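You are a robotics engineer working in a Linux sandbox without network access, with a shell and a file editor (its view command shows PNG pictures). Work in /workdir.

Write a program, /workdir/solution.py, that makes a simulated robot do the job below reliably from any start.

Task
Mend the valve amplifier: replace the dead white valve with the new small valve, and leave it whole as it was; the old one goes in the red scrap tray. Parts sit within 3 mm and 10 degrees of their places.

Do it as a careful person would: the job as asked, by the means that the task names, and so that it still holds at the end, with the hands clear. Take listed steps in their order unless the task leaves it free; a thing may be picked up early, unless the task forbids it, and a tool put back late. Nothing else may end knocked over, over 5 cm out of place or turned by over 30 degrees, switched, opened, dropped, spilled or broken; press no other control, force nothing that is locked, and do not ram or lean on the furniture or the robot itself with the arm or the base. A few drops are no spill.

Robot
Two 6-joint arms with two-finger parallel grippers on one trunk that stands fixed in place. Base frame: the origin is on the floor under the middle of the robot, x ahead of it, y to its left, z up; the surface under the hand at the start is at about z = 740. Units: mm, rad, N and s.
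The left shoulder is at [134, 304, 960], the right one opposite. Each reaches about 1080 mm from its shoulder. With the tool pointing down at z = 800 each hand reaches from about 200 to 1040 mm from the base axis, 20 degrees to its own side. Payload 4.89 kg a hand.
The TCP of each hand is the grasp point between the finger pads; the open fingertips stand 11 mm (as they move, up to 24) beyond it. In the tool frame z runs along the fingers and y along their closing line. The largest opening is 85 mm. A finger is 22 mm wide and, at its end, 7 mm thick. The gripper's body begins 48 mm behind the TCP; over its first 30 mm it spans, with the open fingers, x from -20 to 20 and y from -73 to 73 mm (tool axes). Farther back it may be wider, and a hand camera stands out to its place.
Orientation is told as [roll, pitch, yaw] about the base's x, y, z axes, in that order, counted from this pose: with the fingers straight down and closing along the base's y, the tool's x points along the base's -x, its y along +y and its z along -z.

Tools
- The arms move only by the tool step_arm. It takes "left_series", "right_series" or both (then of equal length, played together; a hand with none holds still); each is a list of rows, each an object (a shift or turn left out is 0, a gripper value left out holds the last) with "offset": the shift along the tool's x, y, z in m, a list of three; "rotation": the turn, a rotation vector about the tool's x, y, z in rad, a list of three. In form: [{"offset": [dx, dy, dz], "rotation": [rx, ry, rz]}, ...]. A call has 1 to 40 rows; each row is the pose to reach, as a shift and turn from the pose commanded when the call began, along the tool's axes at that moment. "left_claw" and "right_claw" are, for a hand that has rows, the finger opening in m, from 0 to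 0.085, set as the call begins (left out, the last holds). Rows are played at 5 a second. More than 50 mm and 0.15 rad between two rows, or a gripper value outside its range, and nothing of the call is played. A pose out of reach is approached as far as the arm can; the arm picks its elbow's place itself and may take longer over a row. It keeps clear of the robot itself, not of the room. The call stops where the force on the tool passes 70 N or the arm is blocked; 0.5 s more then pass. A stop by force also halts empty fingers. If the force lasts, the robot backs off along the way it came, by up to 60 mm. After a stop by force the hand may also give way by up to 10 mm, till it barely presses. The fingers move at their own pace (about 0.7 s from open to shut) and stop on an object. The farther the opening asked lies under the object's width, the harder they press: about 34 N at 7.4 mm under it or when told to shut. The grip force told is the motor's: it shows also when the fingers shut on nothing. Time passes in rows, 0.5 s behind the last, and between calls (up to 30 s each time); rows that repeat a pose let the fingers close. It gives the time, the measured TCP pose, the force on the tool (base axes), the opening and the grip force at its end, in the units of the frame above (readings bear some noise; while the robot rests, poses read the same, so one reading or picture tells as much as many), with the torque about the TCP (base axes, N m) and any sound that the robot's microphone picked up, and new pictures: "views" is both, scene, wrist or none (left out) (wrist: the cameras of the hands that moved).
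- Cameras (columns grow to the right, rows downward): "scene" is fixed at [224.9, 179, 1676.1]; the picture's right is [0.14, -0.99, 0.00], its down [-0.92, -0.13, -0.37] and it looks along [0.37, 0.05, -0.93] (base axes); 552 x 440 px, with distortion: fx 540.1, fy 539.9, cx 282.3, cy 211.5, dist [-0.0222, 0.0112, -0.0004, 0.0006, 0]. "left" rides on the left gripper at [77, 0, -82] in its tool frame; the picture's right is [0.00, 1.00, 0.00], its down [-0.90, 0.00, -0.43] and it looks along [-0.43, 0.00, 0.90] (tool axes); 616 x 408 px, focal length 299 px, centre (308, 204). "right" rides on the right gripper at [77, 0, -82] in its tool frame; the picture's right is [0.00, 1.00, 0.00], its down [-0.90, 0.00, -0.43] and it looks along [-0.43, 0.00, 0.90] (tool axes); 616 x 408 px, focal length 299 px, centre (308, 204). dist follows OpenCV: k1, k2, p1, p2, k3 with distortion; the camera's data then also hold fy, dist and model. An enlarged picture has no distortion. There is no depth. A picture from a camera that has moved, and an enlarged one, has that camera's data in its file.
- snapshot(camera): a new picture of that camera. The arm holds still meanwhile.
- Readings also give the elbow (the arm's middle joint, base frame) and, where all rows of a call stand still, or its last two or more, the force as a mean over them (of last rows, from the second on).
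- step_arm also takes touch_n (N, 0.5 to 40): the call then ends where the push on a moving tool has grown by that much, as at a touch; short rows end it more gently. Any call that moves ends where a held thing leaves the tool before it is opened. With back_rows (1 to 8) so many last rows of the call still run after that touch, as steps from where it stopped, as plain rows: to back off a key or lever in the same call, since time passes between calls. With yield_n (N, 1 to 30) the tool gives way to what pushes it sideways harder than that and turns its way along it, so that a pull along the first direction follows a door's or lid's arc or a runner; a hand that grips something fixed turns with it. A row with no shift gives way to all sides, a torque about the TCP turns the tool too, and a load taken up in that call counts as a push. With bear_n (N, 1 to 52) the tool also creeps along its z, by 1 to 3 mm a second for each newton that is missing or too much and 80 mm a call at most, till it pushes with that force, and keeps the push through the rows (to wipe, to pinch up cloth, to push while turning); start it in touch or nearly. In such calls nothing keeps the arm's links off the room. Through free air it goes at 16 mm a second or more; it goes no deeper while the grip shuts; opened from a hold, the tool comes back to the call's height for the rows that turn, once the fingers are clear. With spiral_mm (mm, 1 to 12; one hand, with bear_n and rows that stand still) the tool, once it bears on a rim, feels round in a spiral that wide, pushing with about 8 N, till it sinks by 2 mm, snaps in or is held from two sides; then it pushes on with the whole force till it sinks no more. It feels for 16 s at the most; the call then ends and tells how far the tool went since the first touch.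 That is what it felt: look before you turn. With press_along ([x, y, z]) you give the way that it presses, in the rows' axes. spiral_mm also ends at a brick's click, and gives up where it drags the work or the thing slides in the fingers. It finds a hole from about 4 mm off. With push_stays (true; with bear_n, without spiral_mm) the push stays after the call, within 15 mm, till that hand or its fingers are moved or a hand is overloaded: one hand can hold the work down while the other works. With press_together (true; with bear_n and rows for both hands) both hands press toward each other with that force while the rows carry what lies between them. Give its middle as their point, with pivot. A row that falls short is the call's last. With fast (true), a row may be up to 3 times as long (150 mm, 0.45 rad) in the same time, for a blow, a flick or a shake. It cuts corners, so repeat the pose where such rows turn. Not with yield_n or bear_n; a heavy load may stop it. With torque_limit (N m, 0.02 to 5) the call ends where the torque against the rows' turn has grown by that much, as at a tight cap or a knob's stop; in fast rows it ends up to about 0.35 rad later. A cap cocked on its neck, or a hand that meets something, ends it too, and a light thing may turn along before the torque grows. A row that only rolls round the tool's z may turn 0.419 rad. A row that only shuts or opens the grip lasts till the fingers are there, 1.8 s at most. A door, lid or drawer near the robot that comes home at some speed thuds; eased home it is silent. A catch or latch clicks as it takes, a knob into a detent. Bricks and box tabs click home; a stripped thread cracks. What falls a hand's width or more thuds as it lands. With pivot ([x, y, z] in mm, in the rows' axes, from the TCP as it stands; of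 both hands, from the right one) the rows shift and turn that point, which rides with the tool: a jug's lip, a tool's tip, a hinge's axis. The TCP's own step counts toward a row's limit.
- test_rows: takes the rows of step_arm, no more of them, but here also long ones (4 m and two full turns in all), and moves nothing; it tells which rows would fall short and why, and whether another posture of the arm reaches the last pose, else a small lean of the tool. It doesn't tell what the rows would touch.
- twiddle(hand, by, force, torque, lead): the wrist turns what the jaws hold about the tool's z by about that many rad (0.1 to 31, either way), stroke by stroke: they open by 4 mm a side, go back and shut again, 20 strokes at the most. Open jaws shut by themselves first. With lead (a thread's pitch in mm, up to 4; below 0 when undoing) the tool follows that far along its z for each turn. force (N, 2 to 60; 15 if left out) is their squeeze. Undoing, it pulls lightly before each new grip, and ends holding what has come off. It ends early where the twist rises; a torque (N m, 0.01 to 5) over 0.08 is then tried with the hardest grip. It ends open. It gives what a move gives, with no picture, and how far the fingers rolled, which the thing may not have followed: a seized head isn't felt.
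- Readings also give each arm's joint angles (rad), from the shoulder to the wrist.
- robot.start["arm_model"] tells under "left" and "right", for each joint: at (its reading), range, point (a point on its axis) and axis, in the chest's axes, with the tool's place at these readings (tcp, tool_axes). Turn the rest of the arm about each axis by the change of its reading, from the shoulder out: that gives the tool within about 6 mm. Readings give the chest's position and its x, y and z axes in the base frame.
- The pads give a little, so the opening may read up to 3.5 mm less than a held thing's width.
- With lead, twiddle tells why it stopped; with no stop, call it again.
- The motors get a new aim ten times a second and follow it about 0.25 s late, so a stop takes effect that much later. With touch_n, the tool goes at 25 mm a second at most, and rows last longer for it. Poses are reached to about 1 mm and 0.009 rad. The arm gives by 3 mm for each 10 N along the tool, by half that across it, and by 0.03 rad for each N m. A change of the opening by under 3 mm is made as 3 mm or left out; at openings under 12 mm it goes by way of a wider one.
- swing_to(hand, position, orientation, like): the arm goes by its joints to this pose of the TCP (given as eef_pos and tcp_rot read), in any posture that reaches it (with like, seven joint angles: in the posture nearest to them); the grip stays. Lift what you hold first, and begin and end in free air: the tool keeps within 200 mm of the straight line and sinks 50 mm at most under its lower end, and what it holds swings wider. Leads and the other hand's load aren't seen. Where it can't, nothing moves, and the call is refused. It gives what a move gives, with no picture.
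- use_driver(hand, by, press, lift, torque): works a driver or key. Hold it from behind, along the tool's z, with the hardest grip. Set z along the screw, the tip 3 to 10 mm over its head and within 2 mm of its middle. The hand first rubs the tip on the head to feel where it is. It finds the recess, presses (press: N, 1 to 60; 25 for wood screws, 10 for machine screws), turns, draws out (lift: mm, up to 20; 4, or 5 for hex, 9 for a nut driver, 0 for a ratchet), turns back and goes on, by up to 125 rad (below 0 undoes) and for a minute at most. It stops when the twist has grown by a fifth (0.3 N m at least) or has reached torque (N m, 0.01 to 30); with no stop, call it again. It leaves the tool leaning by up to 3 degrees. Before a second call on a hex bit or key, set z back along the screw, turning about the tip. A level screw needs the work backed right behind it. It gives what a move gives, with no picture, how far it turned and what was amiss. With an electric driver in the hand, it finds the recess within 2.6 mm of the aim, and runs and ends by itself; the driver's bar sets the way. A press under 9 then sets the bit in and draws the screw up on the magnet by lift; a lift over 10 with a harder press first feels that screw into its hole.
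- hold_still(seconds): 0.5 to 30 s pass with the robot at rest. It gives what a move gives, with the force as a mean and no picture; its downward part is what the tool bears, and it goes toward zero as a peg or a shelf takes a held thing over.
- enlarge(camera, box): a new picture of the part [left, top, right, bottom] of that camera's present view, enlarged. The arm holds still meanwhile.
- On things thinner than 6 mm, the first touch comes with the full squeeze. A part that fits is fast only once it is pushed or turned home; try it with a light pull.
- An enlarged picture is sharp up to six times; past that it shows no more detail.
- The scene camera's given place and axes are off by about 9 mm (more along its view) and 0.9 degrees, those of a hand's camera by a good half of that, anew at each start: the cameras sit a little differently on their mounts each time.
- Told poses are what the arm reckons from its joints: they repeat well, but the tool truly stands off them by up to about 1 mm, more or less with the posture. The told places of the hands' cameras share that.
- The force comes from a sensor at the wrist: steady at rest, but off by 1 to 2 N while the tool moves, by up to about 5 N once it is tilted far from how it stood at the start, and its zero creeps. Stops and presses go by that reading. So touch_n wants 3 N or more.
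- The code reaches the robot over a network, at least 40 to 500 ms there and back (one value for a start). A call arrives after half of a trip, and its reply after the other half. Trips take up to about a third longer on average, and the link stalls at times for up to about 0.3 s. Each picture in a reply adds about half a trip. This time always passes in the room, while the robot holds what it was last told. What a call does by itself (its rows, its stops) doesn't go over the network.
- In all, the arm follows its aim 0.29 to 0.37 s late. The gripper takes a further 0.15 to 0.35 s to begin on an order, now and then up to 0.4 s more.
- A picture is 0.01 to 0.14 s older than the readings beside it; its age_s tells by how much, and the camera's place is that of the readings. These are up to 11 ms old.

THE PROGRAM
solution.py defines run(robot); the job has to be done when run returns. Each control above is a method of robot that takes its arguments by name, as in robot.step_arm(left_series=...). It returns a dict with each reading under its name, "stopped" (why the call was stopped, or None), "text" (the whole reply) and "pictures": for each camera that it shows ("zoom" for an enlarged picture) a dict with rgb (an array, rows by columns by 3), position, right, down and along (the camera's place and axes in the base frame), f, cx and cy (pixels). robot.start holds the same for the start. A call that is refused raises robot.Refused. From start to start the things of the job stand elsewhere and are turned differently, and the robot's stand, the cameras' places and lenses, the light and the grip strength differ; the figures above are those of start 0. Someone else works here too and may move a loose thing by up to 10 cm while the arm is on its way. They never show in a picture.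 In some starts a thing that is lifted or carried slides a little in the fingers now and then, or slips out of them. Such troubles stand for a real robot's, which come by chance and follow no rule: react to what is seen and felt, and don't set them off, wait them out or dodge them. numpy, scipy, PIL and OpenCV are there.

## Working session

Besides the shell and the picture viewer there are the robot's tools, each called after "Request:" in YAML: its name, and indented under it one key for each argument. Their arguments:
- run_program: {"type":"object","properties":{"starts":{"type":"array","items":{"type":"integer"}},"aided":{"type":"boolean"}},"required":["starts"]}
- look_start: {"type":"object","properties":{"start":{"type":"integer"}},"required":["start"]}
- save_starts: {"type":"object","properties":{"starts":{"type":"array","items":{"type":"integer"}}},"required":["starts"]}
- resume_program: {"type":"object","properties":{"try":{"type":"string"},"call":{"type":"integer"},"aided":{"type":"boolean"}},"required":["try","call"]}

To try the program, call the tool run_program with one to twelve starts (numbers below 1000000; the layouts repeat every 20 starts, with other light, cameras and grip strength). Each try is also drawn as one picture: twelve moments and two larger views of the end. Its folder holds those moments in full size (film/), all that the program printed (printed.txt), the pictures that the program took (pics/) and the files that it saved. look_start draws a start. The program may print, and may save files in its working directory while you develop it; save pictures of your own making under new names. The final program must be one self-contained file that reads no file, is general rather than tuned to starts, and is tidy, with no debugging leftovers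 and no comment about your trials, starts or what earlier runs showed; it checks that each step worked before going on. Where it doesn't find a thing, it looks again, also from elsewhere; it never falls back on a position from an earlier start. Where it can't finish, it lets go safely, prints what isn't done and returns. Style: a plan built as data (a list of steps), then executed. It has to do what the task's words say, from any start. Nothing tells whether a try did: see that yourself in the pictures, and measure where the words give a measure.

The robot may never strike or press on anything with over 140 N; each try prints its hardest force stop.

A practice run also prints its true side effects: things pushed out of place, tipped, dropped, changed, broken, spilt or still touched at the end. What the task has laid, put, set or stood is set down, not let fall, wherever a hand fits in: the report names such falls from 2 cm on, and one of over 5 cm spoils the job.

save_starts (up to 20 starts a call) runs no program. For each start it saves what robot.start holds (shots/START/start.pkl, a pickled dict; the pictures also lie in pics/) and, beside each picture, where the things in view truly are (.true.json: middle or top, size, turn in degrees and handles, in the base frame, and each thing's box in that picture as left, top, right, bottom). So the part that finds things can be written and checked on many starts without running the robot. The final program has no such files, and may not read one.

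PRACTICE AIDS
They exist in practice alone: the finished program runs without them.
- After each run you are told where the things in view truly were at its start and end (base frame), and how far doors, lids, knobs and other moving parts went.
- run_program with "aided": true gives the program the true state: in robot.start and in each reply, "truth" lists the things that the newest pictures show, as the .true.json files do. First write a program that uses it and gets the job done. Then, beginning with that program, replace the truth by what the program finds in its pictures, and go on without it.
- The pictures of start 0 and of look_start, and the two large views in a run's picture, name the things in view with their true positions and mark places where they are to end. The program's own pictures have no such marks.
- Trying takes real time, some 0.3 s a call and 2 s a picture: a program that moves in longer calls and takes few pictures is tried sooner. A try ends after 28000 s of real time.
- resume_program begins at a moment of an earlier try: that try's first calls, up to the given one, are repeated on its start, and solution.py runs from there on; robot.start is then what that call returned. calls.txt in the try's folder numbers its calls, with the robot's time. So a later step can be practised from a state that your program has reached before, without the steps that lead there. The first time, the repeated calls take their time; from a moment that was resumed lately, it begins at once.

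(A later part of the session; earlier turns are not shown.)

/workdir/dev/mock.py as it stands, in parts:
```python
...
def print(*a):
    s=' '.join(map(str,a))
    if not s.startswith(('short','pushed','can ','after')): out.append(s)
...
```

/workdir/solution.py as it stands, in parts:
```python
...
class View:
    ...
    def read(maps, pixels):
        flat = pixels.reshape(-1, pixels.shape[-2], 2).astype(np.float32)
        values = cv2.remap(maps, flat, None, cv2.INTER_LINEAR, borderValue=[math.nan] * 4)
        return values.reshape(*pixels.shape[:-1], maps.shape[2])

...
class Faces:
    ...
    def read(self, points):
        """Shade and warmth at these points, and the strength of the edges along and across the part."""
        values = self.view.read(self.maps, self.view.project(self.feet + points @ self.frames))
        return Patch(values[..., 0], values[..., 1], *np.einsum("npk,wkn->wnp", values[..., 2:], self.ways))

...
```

View /workdir/pics/m.png

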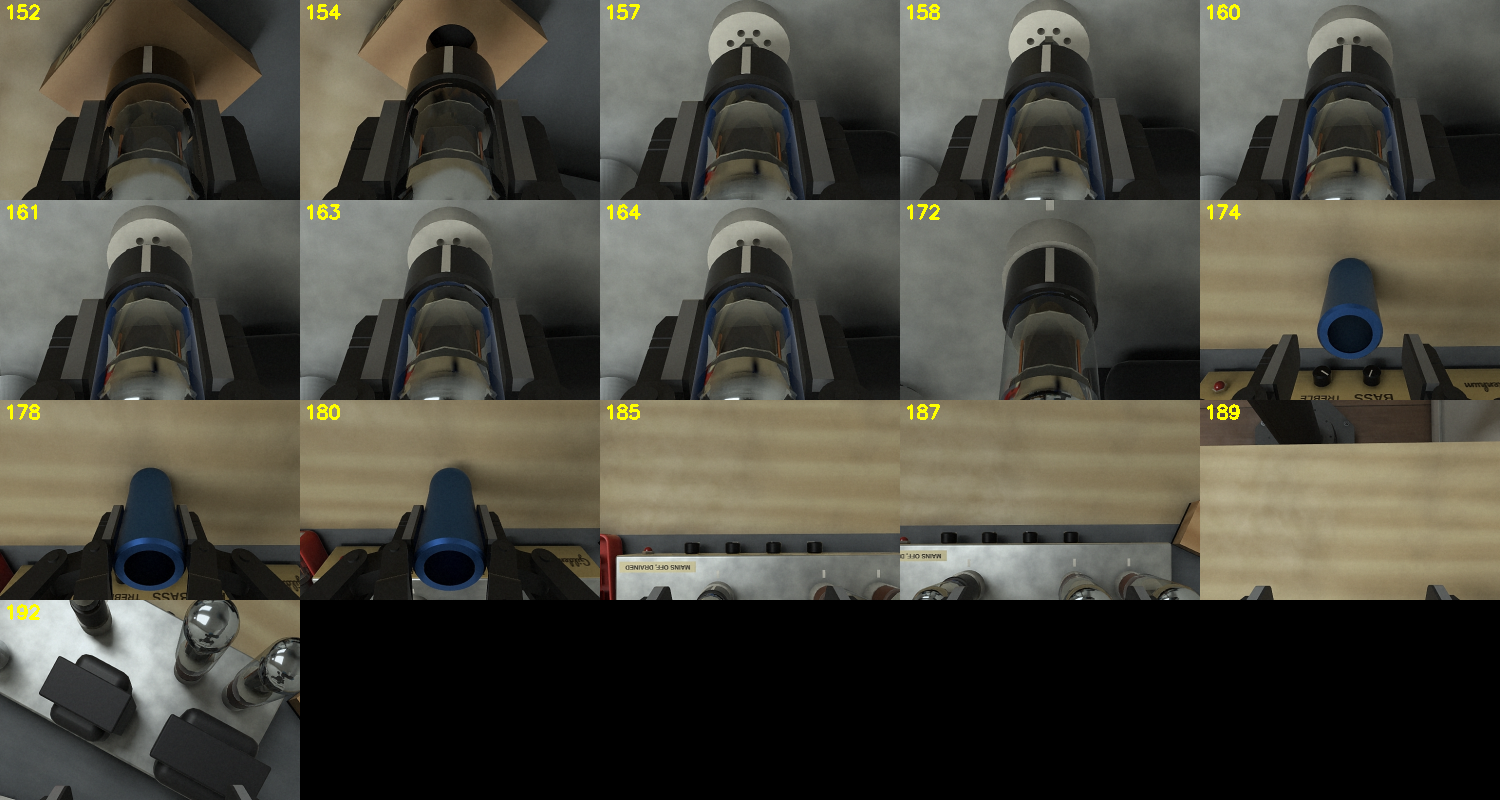

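Request:
run_program:
  starts: [320,321,322,323,324,326,327,328,329,330,331,335]
  aided: false

```text
start 320: the program ran to its end; ended at 376 s after 171 calls; force stops 0; side effects: none; picture: runs/042_start320/film.png
truly, at the start (base frame, mm): big power valve middle [575.0, 332.0, 848.0], turned -90.0 degrees; big power valve middle [575.0, 392.0, 848.0], turned -90.0 degrees; new small valve middle [561.0, 504.0, 756.0], turned -46.0 degrees; blue shielding can middle [575.0, 215.0, 841.0], turned -90.0 degrees; dead white valve middle [575.0, 215.0, 839.0], turned -90.0 degrees; scrap tray top [541.0, 18.0, 744.0], turned -101.0 degrees; red scrap tray middle [541.0, 18.0, 756.0], turned -101.0 degrees; yellow jack plug middle [588.0, -93.0, 747.0], turned 179.0 degrees; red jack plug middle [544.0, -111.0, 747.0], turned 179.0 degrees; green jack plug middle [632.0, -109.0, 747.0], turned 179.0 degrees; purple jack plug middle [676.0, -99.0, 747.0], turned 179.0 degrees; valve amplifier chassis middle [606.0, 270.0, 803.0], turned -90.0 degrees; valve block middle [705.0, 521.0, 751.0], turned -90.0 degrees
truly, at the end (base frame, mm): big power valve middle [575.0, 332.0, 848.0], turned -90.0 degrees; big power valve middle [575.0, 392.0, 848.0], turned -90.0 degrees; new small valve middle [575.0, 215.0, 839.0], turned -90.0 degrees; blue shielding can middle [575.0, 215.0, 841.0], turned -90.0 degrees; dead white valve middle [540.0, 9.0, 760.0], turned 77.0 degrees; scrap tray top [541.0, 18.0, 744.0], turned -101.0 degrees; valve amplifier chassis middle [606.0, 270.0, 803.0], turned -90.0 degrees; red jack plug middle [544.0, -111.0, 747.0], turned 179.0 degrees
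The valve is replaced.

start 321: the program ran to its end; ended at 410 s after 178 calls; force stops 0; side effects: none; picture: runs/042_start321/film.png
truly, at the start (base frame, mm): big power valve middle [825.0, 232.0, 848.0], turned -90.0 degrees; big power valve middle [825.0, 292.0, 848.0], turned -90.0 degrees; new small valve middle [772.0, 471.0, 756.0], turned 113.0 degrees; blue shielding can middle [825.0, 115.0, 841.0], turned -90.0 degrees; dead white valve middle [825.0, 115.0, 839.0], turned -90.0 degrees; scrap tray top [773.0, -78.0, 744.0], turned -92.0 degrees; red scrap tray middle [773.0, -78.0, 756.0], turned -92.0 degrees; red jack plug middle [794.0, -211.0, 747.0], turned 179.0 degrees
truly, at the end (base frame, mm): big power valve middle [825.0, 232.0, 848.0], turned -90.0 degrees; big power valve middle [825.0, 292.0, 848.0], turned -90.0 degrees; new small valve middle [825.0, 115.0, 839.0], turned -92.0 degrees; blue shielding can middle [825.0, 115.0, 841.0], turned -90.0 degrees; dead white valve middle [773.0, -70.0, 760.0], turned 92.0 degrees; scrap tray top [773.0, -78.0, 744.0], turned -92.0 degrees; valve block middle [836.0, 391.0, 751.0], turned -98.0 degrees; valve amplifier chassis middle [856.0, 170.0, 803.0], turned -90.0 degrees
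The valve is replaced.

start 322: the program ran to its end; ended at 377 s after 170 calls; force stops 0; side effects: none; picture: runs/042_start322/film.png
truly, at the start (base frame, mm): big power valve middle [725.0, 332.0, 848.0], turned -90.0 degrees; big power valve middle [725.0, 392.0, 848.0], turned -90.0 degrees; new small valve middle [883.0, 558.0, 756.0], turned 102.0 degrees; blue shielding can middle [725.0, 215.0, 841.0], turned -90.0 degrees; dead white valve middle [725.0, 215.0, 839.0], turned -90.0 degrees; scrap tray top [733.0, 14.0, 744.0], turned -81.0 degrees; red jack plug middle [694.0, -111.0, 747.0], turned 179.0 degrees; red scrap tray middle [733.0, 14.0, 756.0], turned -81.0 degrees; yellow jack plug middle [738.0, -93.0, 747.0], turned 179.0 degrees; green jack plug middle [782.0, -109.0, 747.0], turned 179.0 degrees; valve block middle [626.0, 505.0, 751.0], turned -84.0 degrees; purple jack plug middle [826.0, -99.0, 747.0], turned 179.0 degrees
truly, at the end (base frame, mm): big power valve middle [725.0, 332.0, 848.0], turned -90.0 degrees; big power valve middle [725.0, 392.0, 848.0], turned -90.0 degrees; new small valve middle [725.0, 215.0, 839.0], turned -90.0 degrees; blue shielding can middle [725.0, 215.0, 841.0], turned -91.0 degrees; dead white valve middle [733.0, 18.0, 760.0], turned 101.0 degrees; scrap tray top [733.0, 14.0, 744.0], turned -81.0 degrees; valve block middle [626.0, 505.0, 751.0], turned -84.0 degrees; valve amplifier chassis middle [756.0, 270.0, 803.0], turned -90.0 degrees
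The valve is replaced.

start 323: the program ran to its end; ended at 331 s after 151 calls; force stops 0; side effects: none; picture: runs/042_start323/film.png
truly, at the start (base frame, mm): big power valve middle [625.0, 332.0, 848.0], turned -90.0 degrees; big power valve middle [625.0, 392.0, 848.0], turned -90.0 degrees; new small valve middle [721.0, 613.0, 756.0], turned 40.0 degrees; blue shielding can middle [625.0, 215.0, 841.0], turned -90.0 degrees; dead white valve middle [625.0, 215.0, 839.0], turned -90.0 degrees; scrap tray top [566.0, 22.0, 744.0], turned -100.0 degrees; valve block middle [633.0, 497.0, 751.0], turned -82.0 degrees; valve amplifier chassis middle [656.0, 270.0, 803.0], turned -90.0 degrees; red scrap tray middle [566.0, 22.0, 756.0], turned -100.0 degrees; red jack plug middle [594.0, -111.0, 747.0], turned 179.0 degrees; yellow jack plug middle [638.0, -93.0, 747.0], turned 179.0 degrees; green jack plug middle [682.0, -109.0, 747.0], turned 179.0 degrees; purple jack plug middle [726.0, -99.0, 747.0], turned 179.0 degrees
truly, at the end (base frame, mm): big power valve middle [625.0, 332.0, 848.0], turned -90.0 degrees; big power valve middle [625.0, 392.0, 848.0], turned -90.0 degrees; new small valve middle [625.0, 215.0, 839.0], turned -90.0 degrees; blue shielding can middle [625.0, 215.0, 841.0], turned -90.0 degrees; dead white valve middle [567.0, 30.0, 760.0], turned 84.0 degrees; scrap tray top [566.0, 22.0, 744.0], turned -100.0 degrees; valve block middle [633.0, 497.0, 751.0], turned -82.0 degrees; valve amplifier chassis middle [656.0, 270.0, 803.0], turned -90.0 degrees
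The valve is replaced.

start 324: the program ran to its end; ended at 436 s after 183 calls; force stops 0; side effects: none; picture: runs/042_start324/film.png
truly, at the start (base frame, mm): big power valve middle [675.0, 232.0, 848.0], turned -90.0 degrees; big power valve middle [675.0, 292.0, 848.0], turned -90.0 degrees; new small valve middle [495.0, 314.0, 756.0], turned -118.0 degrees; blue shielding can middle [675.0, 115.0, 841.0], turned -90.0 degrees; dead white valve middle [675.0, 115.0, 839.0], turned -90.0 degrees; scrap tray top [602.0, -85.0, 744.0], turned -88.0 degrees; red scrap tray middle [602.0, -85.0, 756.0], turned -88.0 degrees; red jack plug middle [644.0, -211.0, 747.0], turned 179.0 degrees; yellow jack plug middle [688.0, -193.0, 747.0], turned 179.0 degrees; valve amplifier chassis middle [706.0, 170.0, 803.0], turned -90.0 degrees; green jack plug middle [732.0, -209.0, 747.0], turned 179.0 degrees; purple jack plug middle [776.0, -199.0, 747.0], turned 179.0 degrees
truly, at the end (base frame, mm): big power valve middle [675.0, 232.0, 848.0], turned -90.0 degrees; big power valve middle [675.0, 292.0, 848.0], turned -90.0 degrees; new small valve middle [675.0, 115.0, 839.0], turned -90.0 degrees; blue shielding can middle [675.0, 115.0, 841.0], turned -90.0 degrees; dead white valve middle [602.0, -76.0, 760.0], turned 94.0 degrees; scrap tray top [602.0, -85.0, 744.0], turned -88.0 degrees; valve amplifier chassis middle [706.0, 170.0, 803.0], turned -90.0 degrees; red jack plug middle [644.0, -211.0, 747.0], turned 179.0 degrees; valve block middle [783.0, 444.0, 751.0], turned -100.0 degrees
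The valve is replaced.

start 326: the program ran to its end; ended at 392 s after 175 calls; force stops 0; side effects: none; picture: runs/042_start326/film.png
truly, at the start (base frame, mm): big power valve middle [625.0, 332.0, 848.0], turned -90.0 degrees; big power valve middle [625.0, 392.0, 848.0], turned -90.0 degrees; new small valve middle [751.0, 545.0, 756.0], turned -177.0 degrees; blue shielding can middle [625.0, 215.0, 841.0], turned -90.0 degrees; dead white valve middle [625.0, 215.0, 839.0], turned -90.0 degrees; scrap tray top [704.0, 27.0, 744.0], turned -80.0 degrees; red jack plug middle [594.0, -111.0, 747.0], turned 179.0 degrees; yellow jack plug middle [638.0, -93.0, 747.0], turned 179.0 degrees; red scrap tray middle [704.0, 27.0, 756.0], turned -80.0 degrees; green jack plug middle [682.0, -109.0, 747.0], turned 179.0 degrees; purple jack plug middle [726.0, -99.0, 747.0], turned 179.0 degrees; valve block middle [610.0, 503.0, 751.0], turned -106.0 degrees; valve amplifier chassis middle [656.0, 270.0, 803.0], turned -90.0 degrees
truly, at the end (base frame, mm): big power valve middle [625.0, 332.0, 848.0], turned -90.0 degrees; big power valve middle [625.0, 392.0, 848.0], turned -90.0 degrees; new small valve middle [625.0, 215.0, 839.0], turned -90.0 degrees; blue shielding can middle [625.0, 215.0, 841.0], turned -90.0 degrees; dead white valve middle [704.0, 23.0, 760.0], turned 103.0 degrees; scrap tray top [704.0, 27.0, 744.0], turned -80.0 degrees; valve block middle [610.0, 503.0, 751.0], turned -106.0 degrees; valve amplifier chassis middle [656.0, 270.0, 803.0], turned -90.0 degrees
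The valve is replaced.

start 327: the program ran to its end; ended at 326 s after 145 calls; force stops 0; side effects: none; picture: runs/042_start327/film.png
truly, at the start (base frame, mm): big power valve middle [675.0, 282.0, 848.0], turned -90.0 degrees; big power valve middle [675.0, 342.0, 848.0], turned -90.0 degrees; new small valve middle [710.0, 562.0, 756.0], turned 55.0 degrees; blue shielding can middle [675.0, 165.0, 841.0], turned -90.0 degrees; scrap tray top [715.0, -25.0, 744.0], turned -76.0 degrees; valve block middle [618.0, 462.0, 751.0], turned -92.0 degrees; valve amplifier chassis middle [706.0, 220.0, 803.0], turned -90.0 degrees; red jack plug middle [644.0, -161.0, 747.0], turned 179.0 degrees; yellow jack plug middle [688.0, -143.0, 747.0], turned 179.0 degrees; red scrap tray middle [715.0, -25.0, 756.0], turned -76.0 degrees
truly, at the end (base frame, mm): big power valve middle [675.0, 282.0, 848.0], turned -90.0 degrees; big power valve middle [675.0, 342.0, 848.0], turned -90.0 degrees; new small valve middle [675.0, 165.0, 839.0], turned -90.0 degrees; blue shielding can middle [675.0, 165.0, 841.0], turned -91.0 degrees; dead white valve middle [712.0, -18.0, 760.0], turned 108.0 degrees; scrap tray top [715.0, -25.0, 744.0], turned -76.0 degrees; valve block middle [618.0, 462.0, 751.0], turned -92.0 degrees; valve amplifier chassis middle [706.0, 220.0, 803.0], turned -90.0 degrees
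The valve is replaced.

start 328: the program ran to its end; ended at 332 s after 156 calls; force stops 0; side effects: none; picture: runs/042_start328/film.png
truly, at the start (base frame, mm): big power valve middle [825.0, 232.0, 848.0], turned -90.0 degrees; big power valve middle [825.0, 292.0, 848.0], turned -90.0 degrees; new small valve middle [728.0, 454.0, 756.0], turned -76.0 degrees; blue shielding can middle [825.0, 115.0, 841.0], turned -90.0 degrees; dead white valve middle [825.0, 115.0, 839.0], turned -90.0 degrees; scrap tray top [909.0, -87.0, 744.0], turned -85.0 degrees; red jack plug middle [794.0, -211.0, 747.0], turned 179.0 degrees; valve block middle [859.0, 394.0, 751.0], turned -75.0 degrees; yellow jack plug middle [838.0, -193.0, 747.0], turned 179.0 degrees
truly, at the end (base frame, mm): big power valve middle [825.0, 232.0, 848.0], turned -90.0 degrees; big power valve middle [825.0, 292.0, 848.0], turned -90.0 degrees; new small valve middle [825.0, 115.0, 839.0], turned -91.0 degrees; blue shielding can middle [825.0, 115.0, 841.0], turned -91.0 degrees; dead white valve middle [908.0, -91.0, 760.0], turned 100.0 degrees; scrap tray top [909.0, -87.0, 744.0], turned -85.0 degrees; valve block middle [859.0, 394.0, 751.0], turned -75.0 degrees; valve amplifier chassis middle [856.0, 170.0, 803.0], turned -90.0 degrees
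The valve is replaced.

start 329: the program ran to its end; ended at 493 s after 200 calls; force stops 0; side effects: none; picture: runs/042_start329/film.png
truly, at the start (base frame, mm): big power valve middle [575.0, 282.0, 848.0], turned -90.0 degrees; big power valve middle [575.0, 342.0, 848.0], turned -90.0 degrees; new small valve middle [673.0, 445.0, 756.0], turned -54.0 degrees; blue shielding can middle [575.0, 165.0, 841.0], turned -90.0 degrees; dead white valve middle [575.0, 165.0, 839.0], turned -90.0 degrees; scrap tray top [605.0, -24.0, 744.0], turned -88.0 degrees; red scrap tray middle [605.0, -24.0, 756.0], turned -88.0 degrees; yellow jack plug middle [588.0, -143.0, 747.0], turned 179.0 degrees; red jack plug middle [544.0, -161.0, 747.0], turned 179.0 degrees; valve block middle [518.0, 453.0, 751.0], turned -126.0 degrees; green jack plug middle [632.0, -159.0, 747.0], turned 179.0 degrees; valve amplifier chassis middle [606.0, 220.0, 803.0], turned -90.0 degrees; purple jack plug middle [676.0, -149.0, 747.0], turned 179.0 degrees
truly, at the end (base frame, mm): big power valve middle [575.0, 282.0, 848.0], turned -90.0 degrees; big power valve middle [575.0, 342.0, 848.0], turned -90.0 degrees; new small valve middle [575.0, 165.0, 839.0], turned -91.0 degrees; blue shielding can middle [575.0, 165.0, 841.0], turned -90.0 degrees; dead white valve middle [605.0, -22.0, 760.0], turned 94.0 degrees; scrap tray top [605.0, -24.0, 744.0], turned -88.0 degrees; valve block middle [518.0, 453.0, 751.0], turned -126.0 degrees; valve amplifier chassis middle [606.0, 220.0, 803.0], turned -90.0 degrees; red jack plug middle [544.0, -161.0, 747.0], turned 179.0 degrees; yellow jack plug middle [588.0, -143.0, 747.0], turned 179.0 degrees
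stand the new valve in its block: the new valve has slipped out of the fingers
The valve is replaced.

start 330: the program ran to its end; ended at 396 s after 160 calls; force stops 0; side effects: none; picture: runs/042_start330/film.png
truly, at the start (base frame, mm): big power valve middle [825.0, 232.0, 848.0], turned -90.0 degrees; big power valve middle [825.0, 292.0, 848.0], turned -90.0 degrees; new small valve middle [679.0, 409.0, 756.0], turned 68.0 degrees; blue shielding can middle [825.0, 115.0, 841.0], turned -90.0 degrees; dead white valve middle [825.0, 115.0, 839.0], turned -90.0 degrees; scrap tray top [822.0, -75.0, 744.0], turned -78.0 degrees
truly, at the end (base frame, mm): big power valve middle [825.0, 232.0, 848.0], turned -90.0 degrees; big power valve middle [825.0, 292.0, 848.0], turned -90.0 degrees; new small valve middle [825.0, 115.0, 839.0], turned -91.0 degrees; blue shielding can middle [825.0, 115.0, 841.0], turned -90.0 degrees; dead white valve middle [819.0, -67.0, 760.0], turned 106.0 degrees; scrap tray top [822.0, -75.0, 744.0], turned -78.0 degrees; valve amplifier chassis middle [856.0, 170.0, 803.0], turned -90.0 degrees; valve block middle [912.0, 426.0, 751.0], turned -60.0 degrees
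The valve is replaced.

start 331: the program ran to its end; ended at 411 s after 176 calls; force stops 0; side effects: none; picture: runs/042_start331/film.png
truly, at the start (base frame, mm): big power valve middle [725.0, 232.0, 848.0], turned -90.0 degrees; big power valve middle [725.0, 292.0, 848.0], turned -90.0 degrees; new small valve middle [576.0, 373.0, 756.0], turned 111.0 degrees; blue shielding can middle [725.0, 115.0, 841.0], turned -90.0 degrees; dead white valve middle [725.0, 115.0, 839.0], turned -90.0 degrees; scrap tray top [756.0, -72.0, 744.0], turned -82.0 degrees; red jack plug middle [694.0, -211.0, 747.0], turned 179.0 degrees; yellow jack plug middle [738.0, -193.0, 747.0], turned 179.0 degrees; red scrap tray middle [756.0, -72.0, 756.0], turned -82.0 degrees; green jack plug middle [782.0, -209.0, 747.0], turned 179.0 degrees; valve block middle [685.0, 394.0, 751.0], turned -96.0 degrees; purple jack plug middle [826.0, -199.0, 747.0], turned 179.0 degrees
truly, at the end (base frame, mm): big power valve middle [725.0, 232.0, 848.0], turned -90.0 degrees; big power valve middle [725.0, 292.0, 848.0], turned -90.0 degrees; new small valve middle [725.0, 115.0, 839.0], turned -90.0 degrees; blue shielding can middle [725.0, 115.0, 841.0], turned -89.0 degrees; dead white valve middle [756.0, -72.0, 760.0], turned 99.0 degrees; scrap tray top [756.0, -72.0, 744.0], turned -82.0 degrees; valve block middle [685.0, 394.0, 751.0], turned -96.0 degrees; valve amplifier chassis middle [756.0, 170.0, 803.0], turned -90.0 degrees
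The valve is replaced.

start 335: the program ran to its end; ended at 349 s after 171 calls; force stops 0; side effects: none; picture: runs/042_start335/film.png
truly, at the start (base frame, mm): big power valve middle [625.0, 232.0, 848.0], turned -90.0 degrees; big power valve middle [625.0, 292.0, 848.0], turned -90.0 degrees; new small valve middle [534.0, 455.0, 756.0], turned 133.0 degrees; blue shielding can middle [625.0, 115.0, 841.0], turned -90.0 degrees; dead white valve middle [625.0, 115.0, 839.0], turned -90.0 degrees; scrap tray top [620.0, -64.0, 744.0], turned -87.0 degrees; valve block middle [565.0, 407.0, 751.0], turned -115.0 degrees; red scrap tray middle [620.0, -64.0, 756.0], turned -87.0 degrees; red jack plug middle [594.0, -211.0, 747.0], turned 179.0 degrees; yellow jack plug middle [638.0, -193.0, 747.0], turned 179.0 degrees; green jack plug middle [682.0, -209.0, 747.0], turned 179.0 degrees; purple jack plug middle [726.0, -199.0, 747.0], turned 179.0 degrees; valve amplifier chassis middle [656.0, 170.0, 803.0], turned -90.0 degrees
truly, at the end (base frame, mm): big power valve middle [625.0, 232.0, 848.0], turned -90.0 degrees; big power valve middle [625.0, 292.0, 848.0], turned -90.0 degrees; new small valve middle [625.0, 115.0, 839.0], turned -90.0 degrees; blue shielding can middle [625.0, 115.0, 841.0], turned -90.0 degrees; dead white valve middle [619.0, -59.0, 760.0], turned 94.0 degrees; scrap tray top [620.0, -64.0, 744.0], turned -87.0 degrees; valve block middle [565.0, 407.0, 751.0], turned -115.0 degrees; valve amplifier chassis middle [656.0, 170.0, 803.0], turned -90.0 degrees; red jack plug middle [594.0, -211.0, 747.0], turned 179.0 degrees; yellow jack plug middle [638.0, -193.0, 747.0], turned 179.0 degrees
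The valve is replaced.
```

View /workdir/runs/042_start329/film.png

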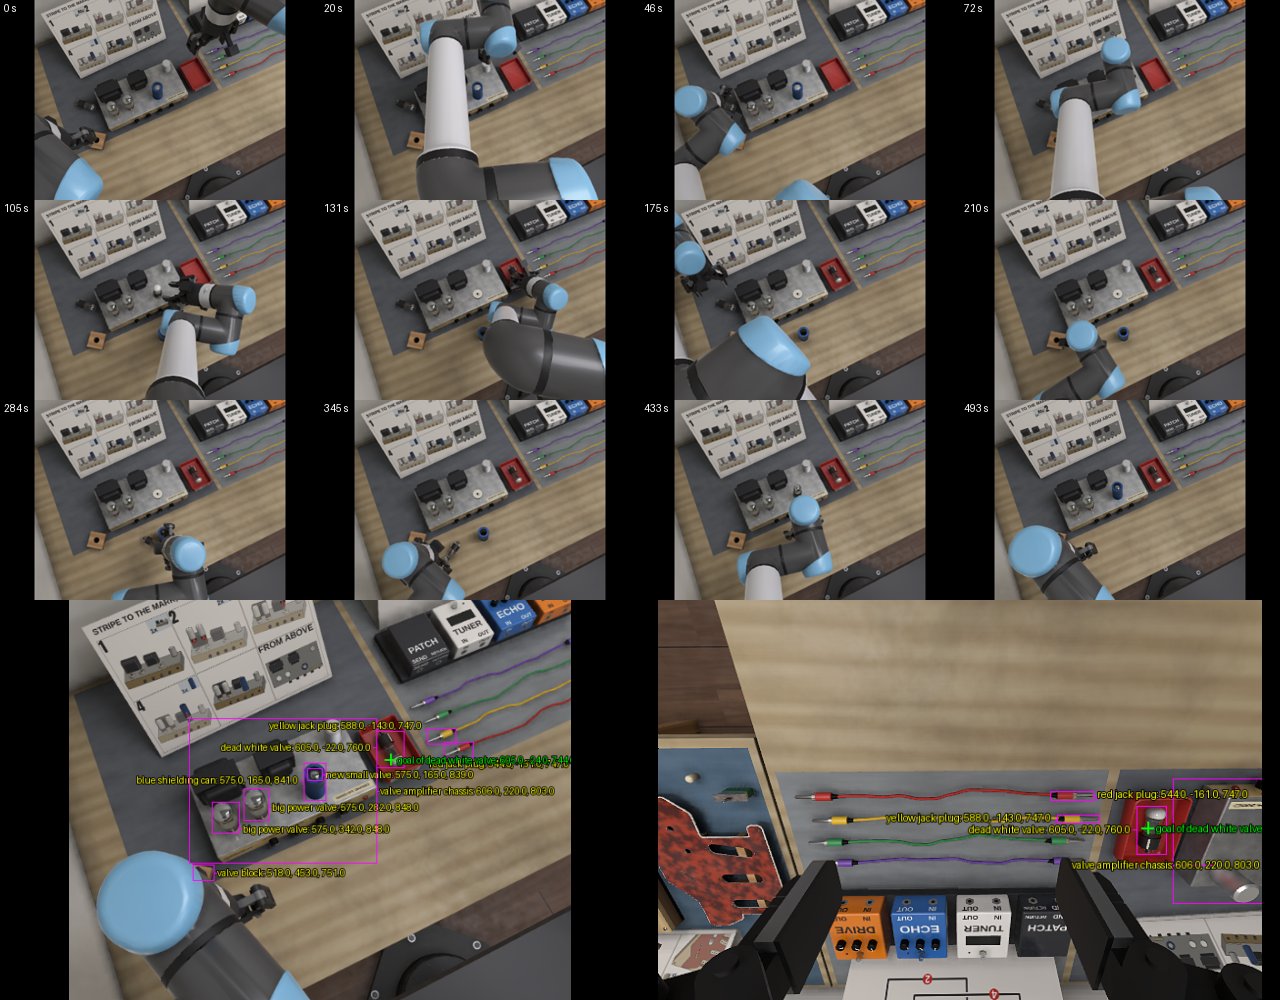

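```bash
cd /workdir && cmp solution.py runs/042_start335/solution.py && cmp solution.py runs/041_start310/solution.py && echo same; grep -n -i "open(\|truth\|pickle\|start [0-9]\|trial\|debug\|TODO" solution.py; grep -n "print(" solution.py; python - <<'E'
import ast,re,collections
s=open('/workdir/solution.py').read(); t=ast.parse(s)
names=[n.name for n in ast.walk(t) if isinstance(n,(ast.FunctionDef,ast.ClassDef))]+[x.id for n in t.body if isinstance(n,ast.Assign) for tg in n.targets for x in ast.walk(tg) if isinstance(x,ast.Name)]+[a.asname or a.name for n in t.body if isinstance(n,(ast.Import,ast.ImportFrom)) for a in n.names]
print('unused:',[n for n in set(names) if len(re.findall(r'\b%s\b'%n,s))<2 and not n.startswith('__')])
E
```

```text
same
1868:                print("%s: %s" % (step.name, mishap))
1873:            print("Not done: " + "; ".join(left.name for left in PLAN[number:]))
1875:    print("The valve is replaced.")
unused: ['run']
```

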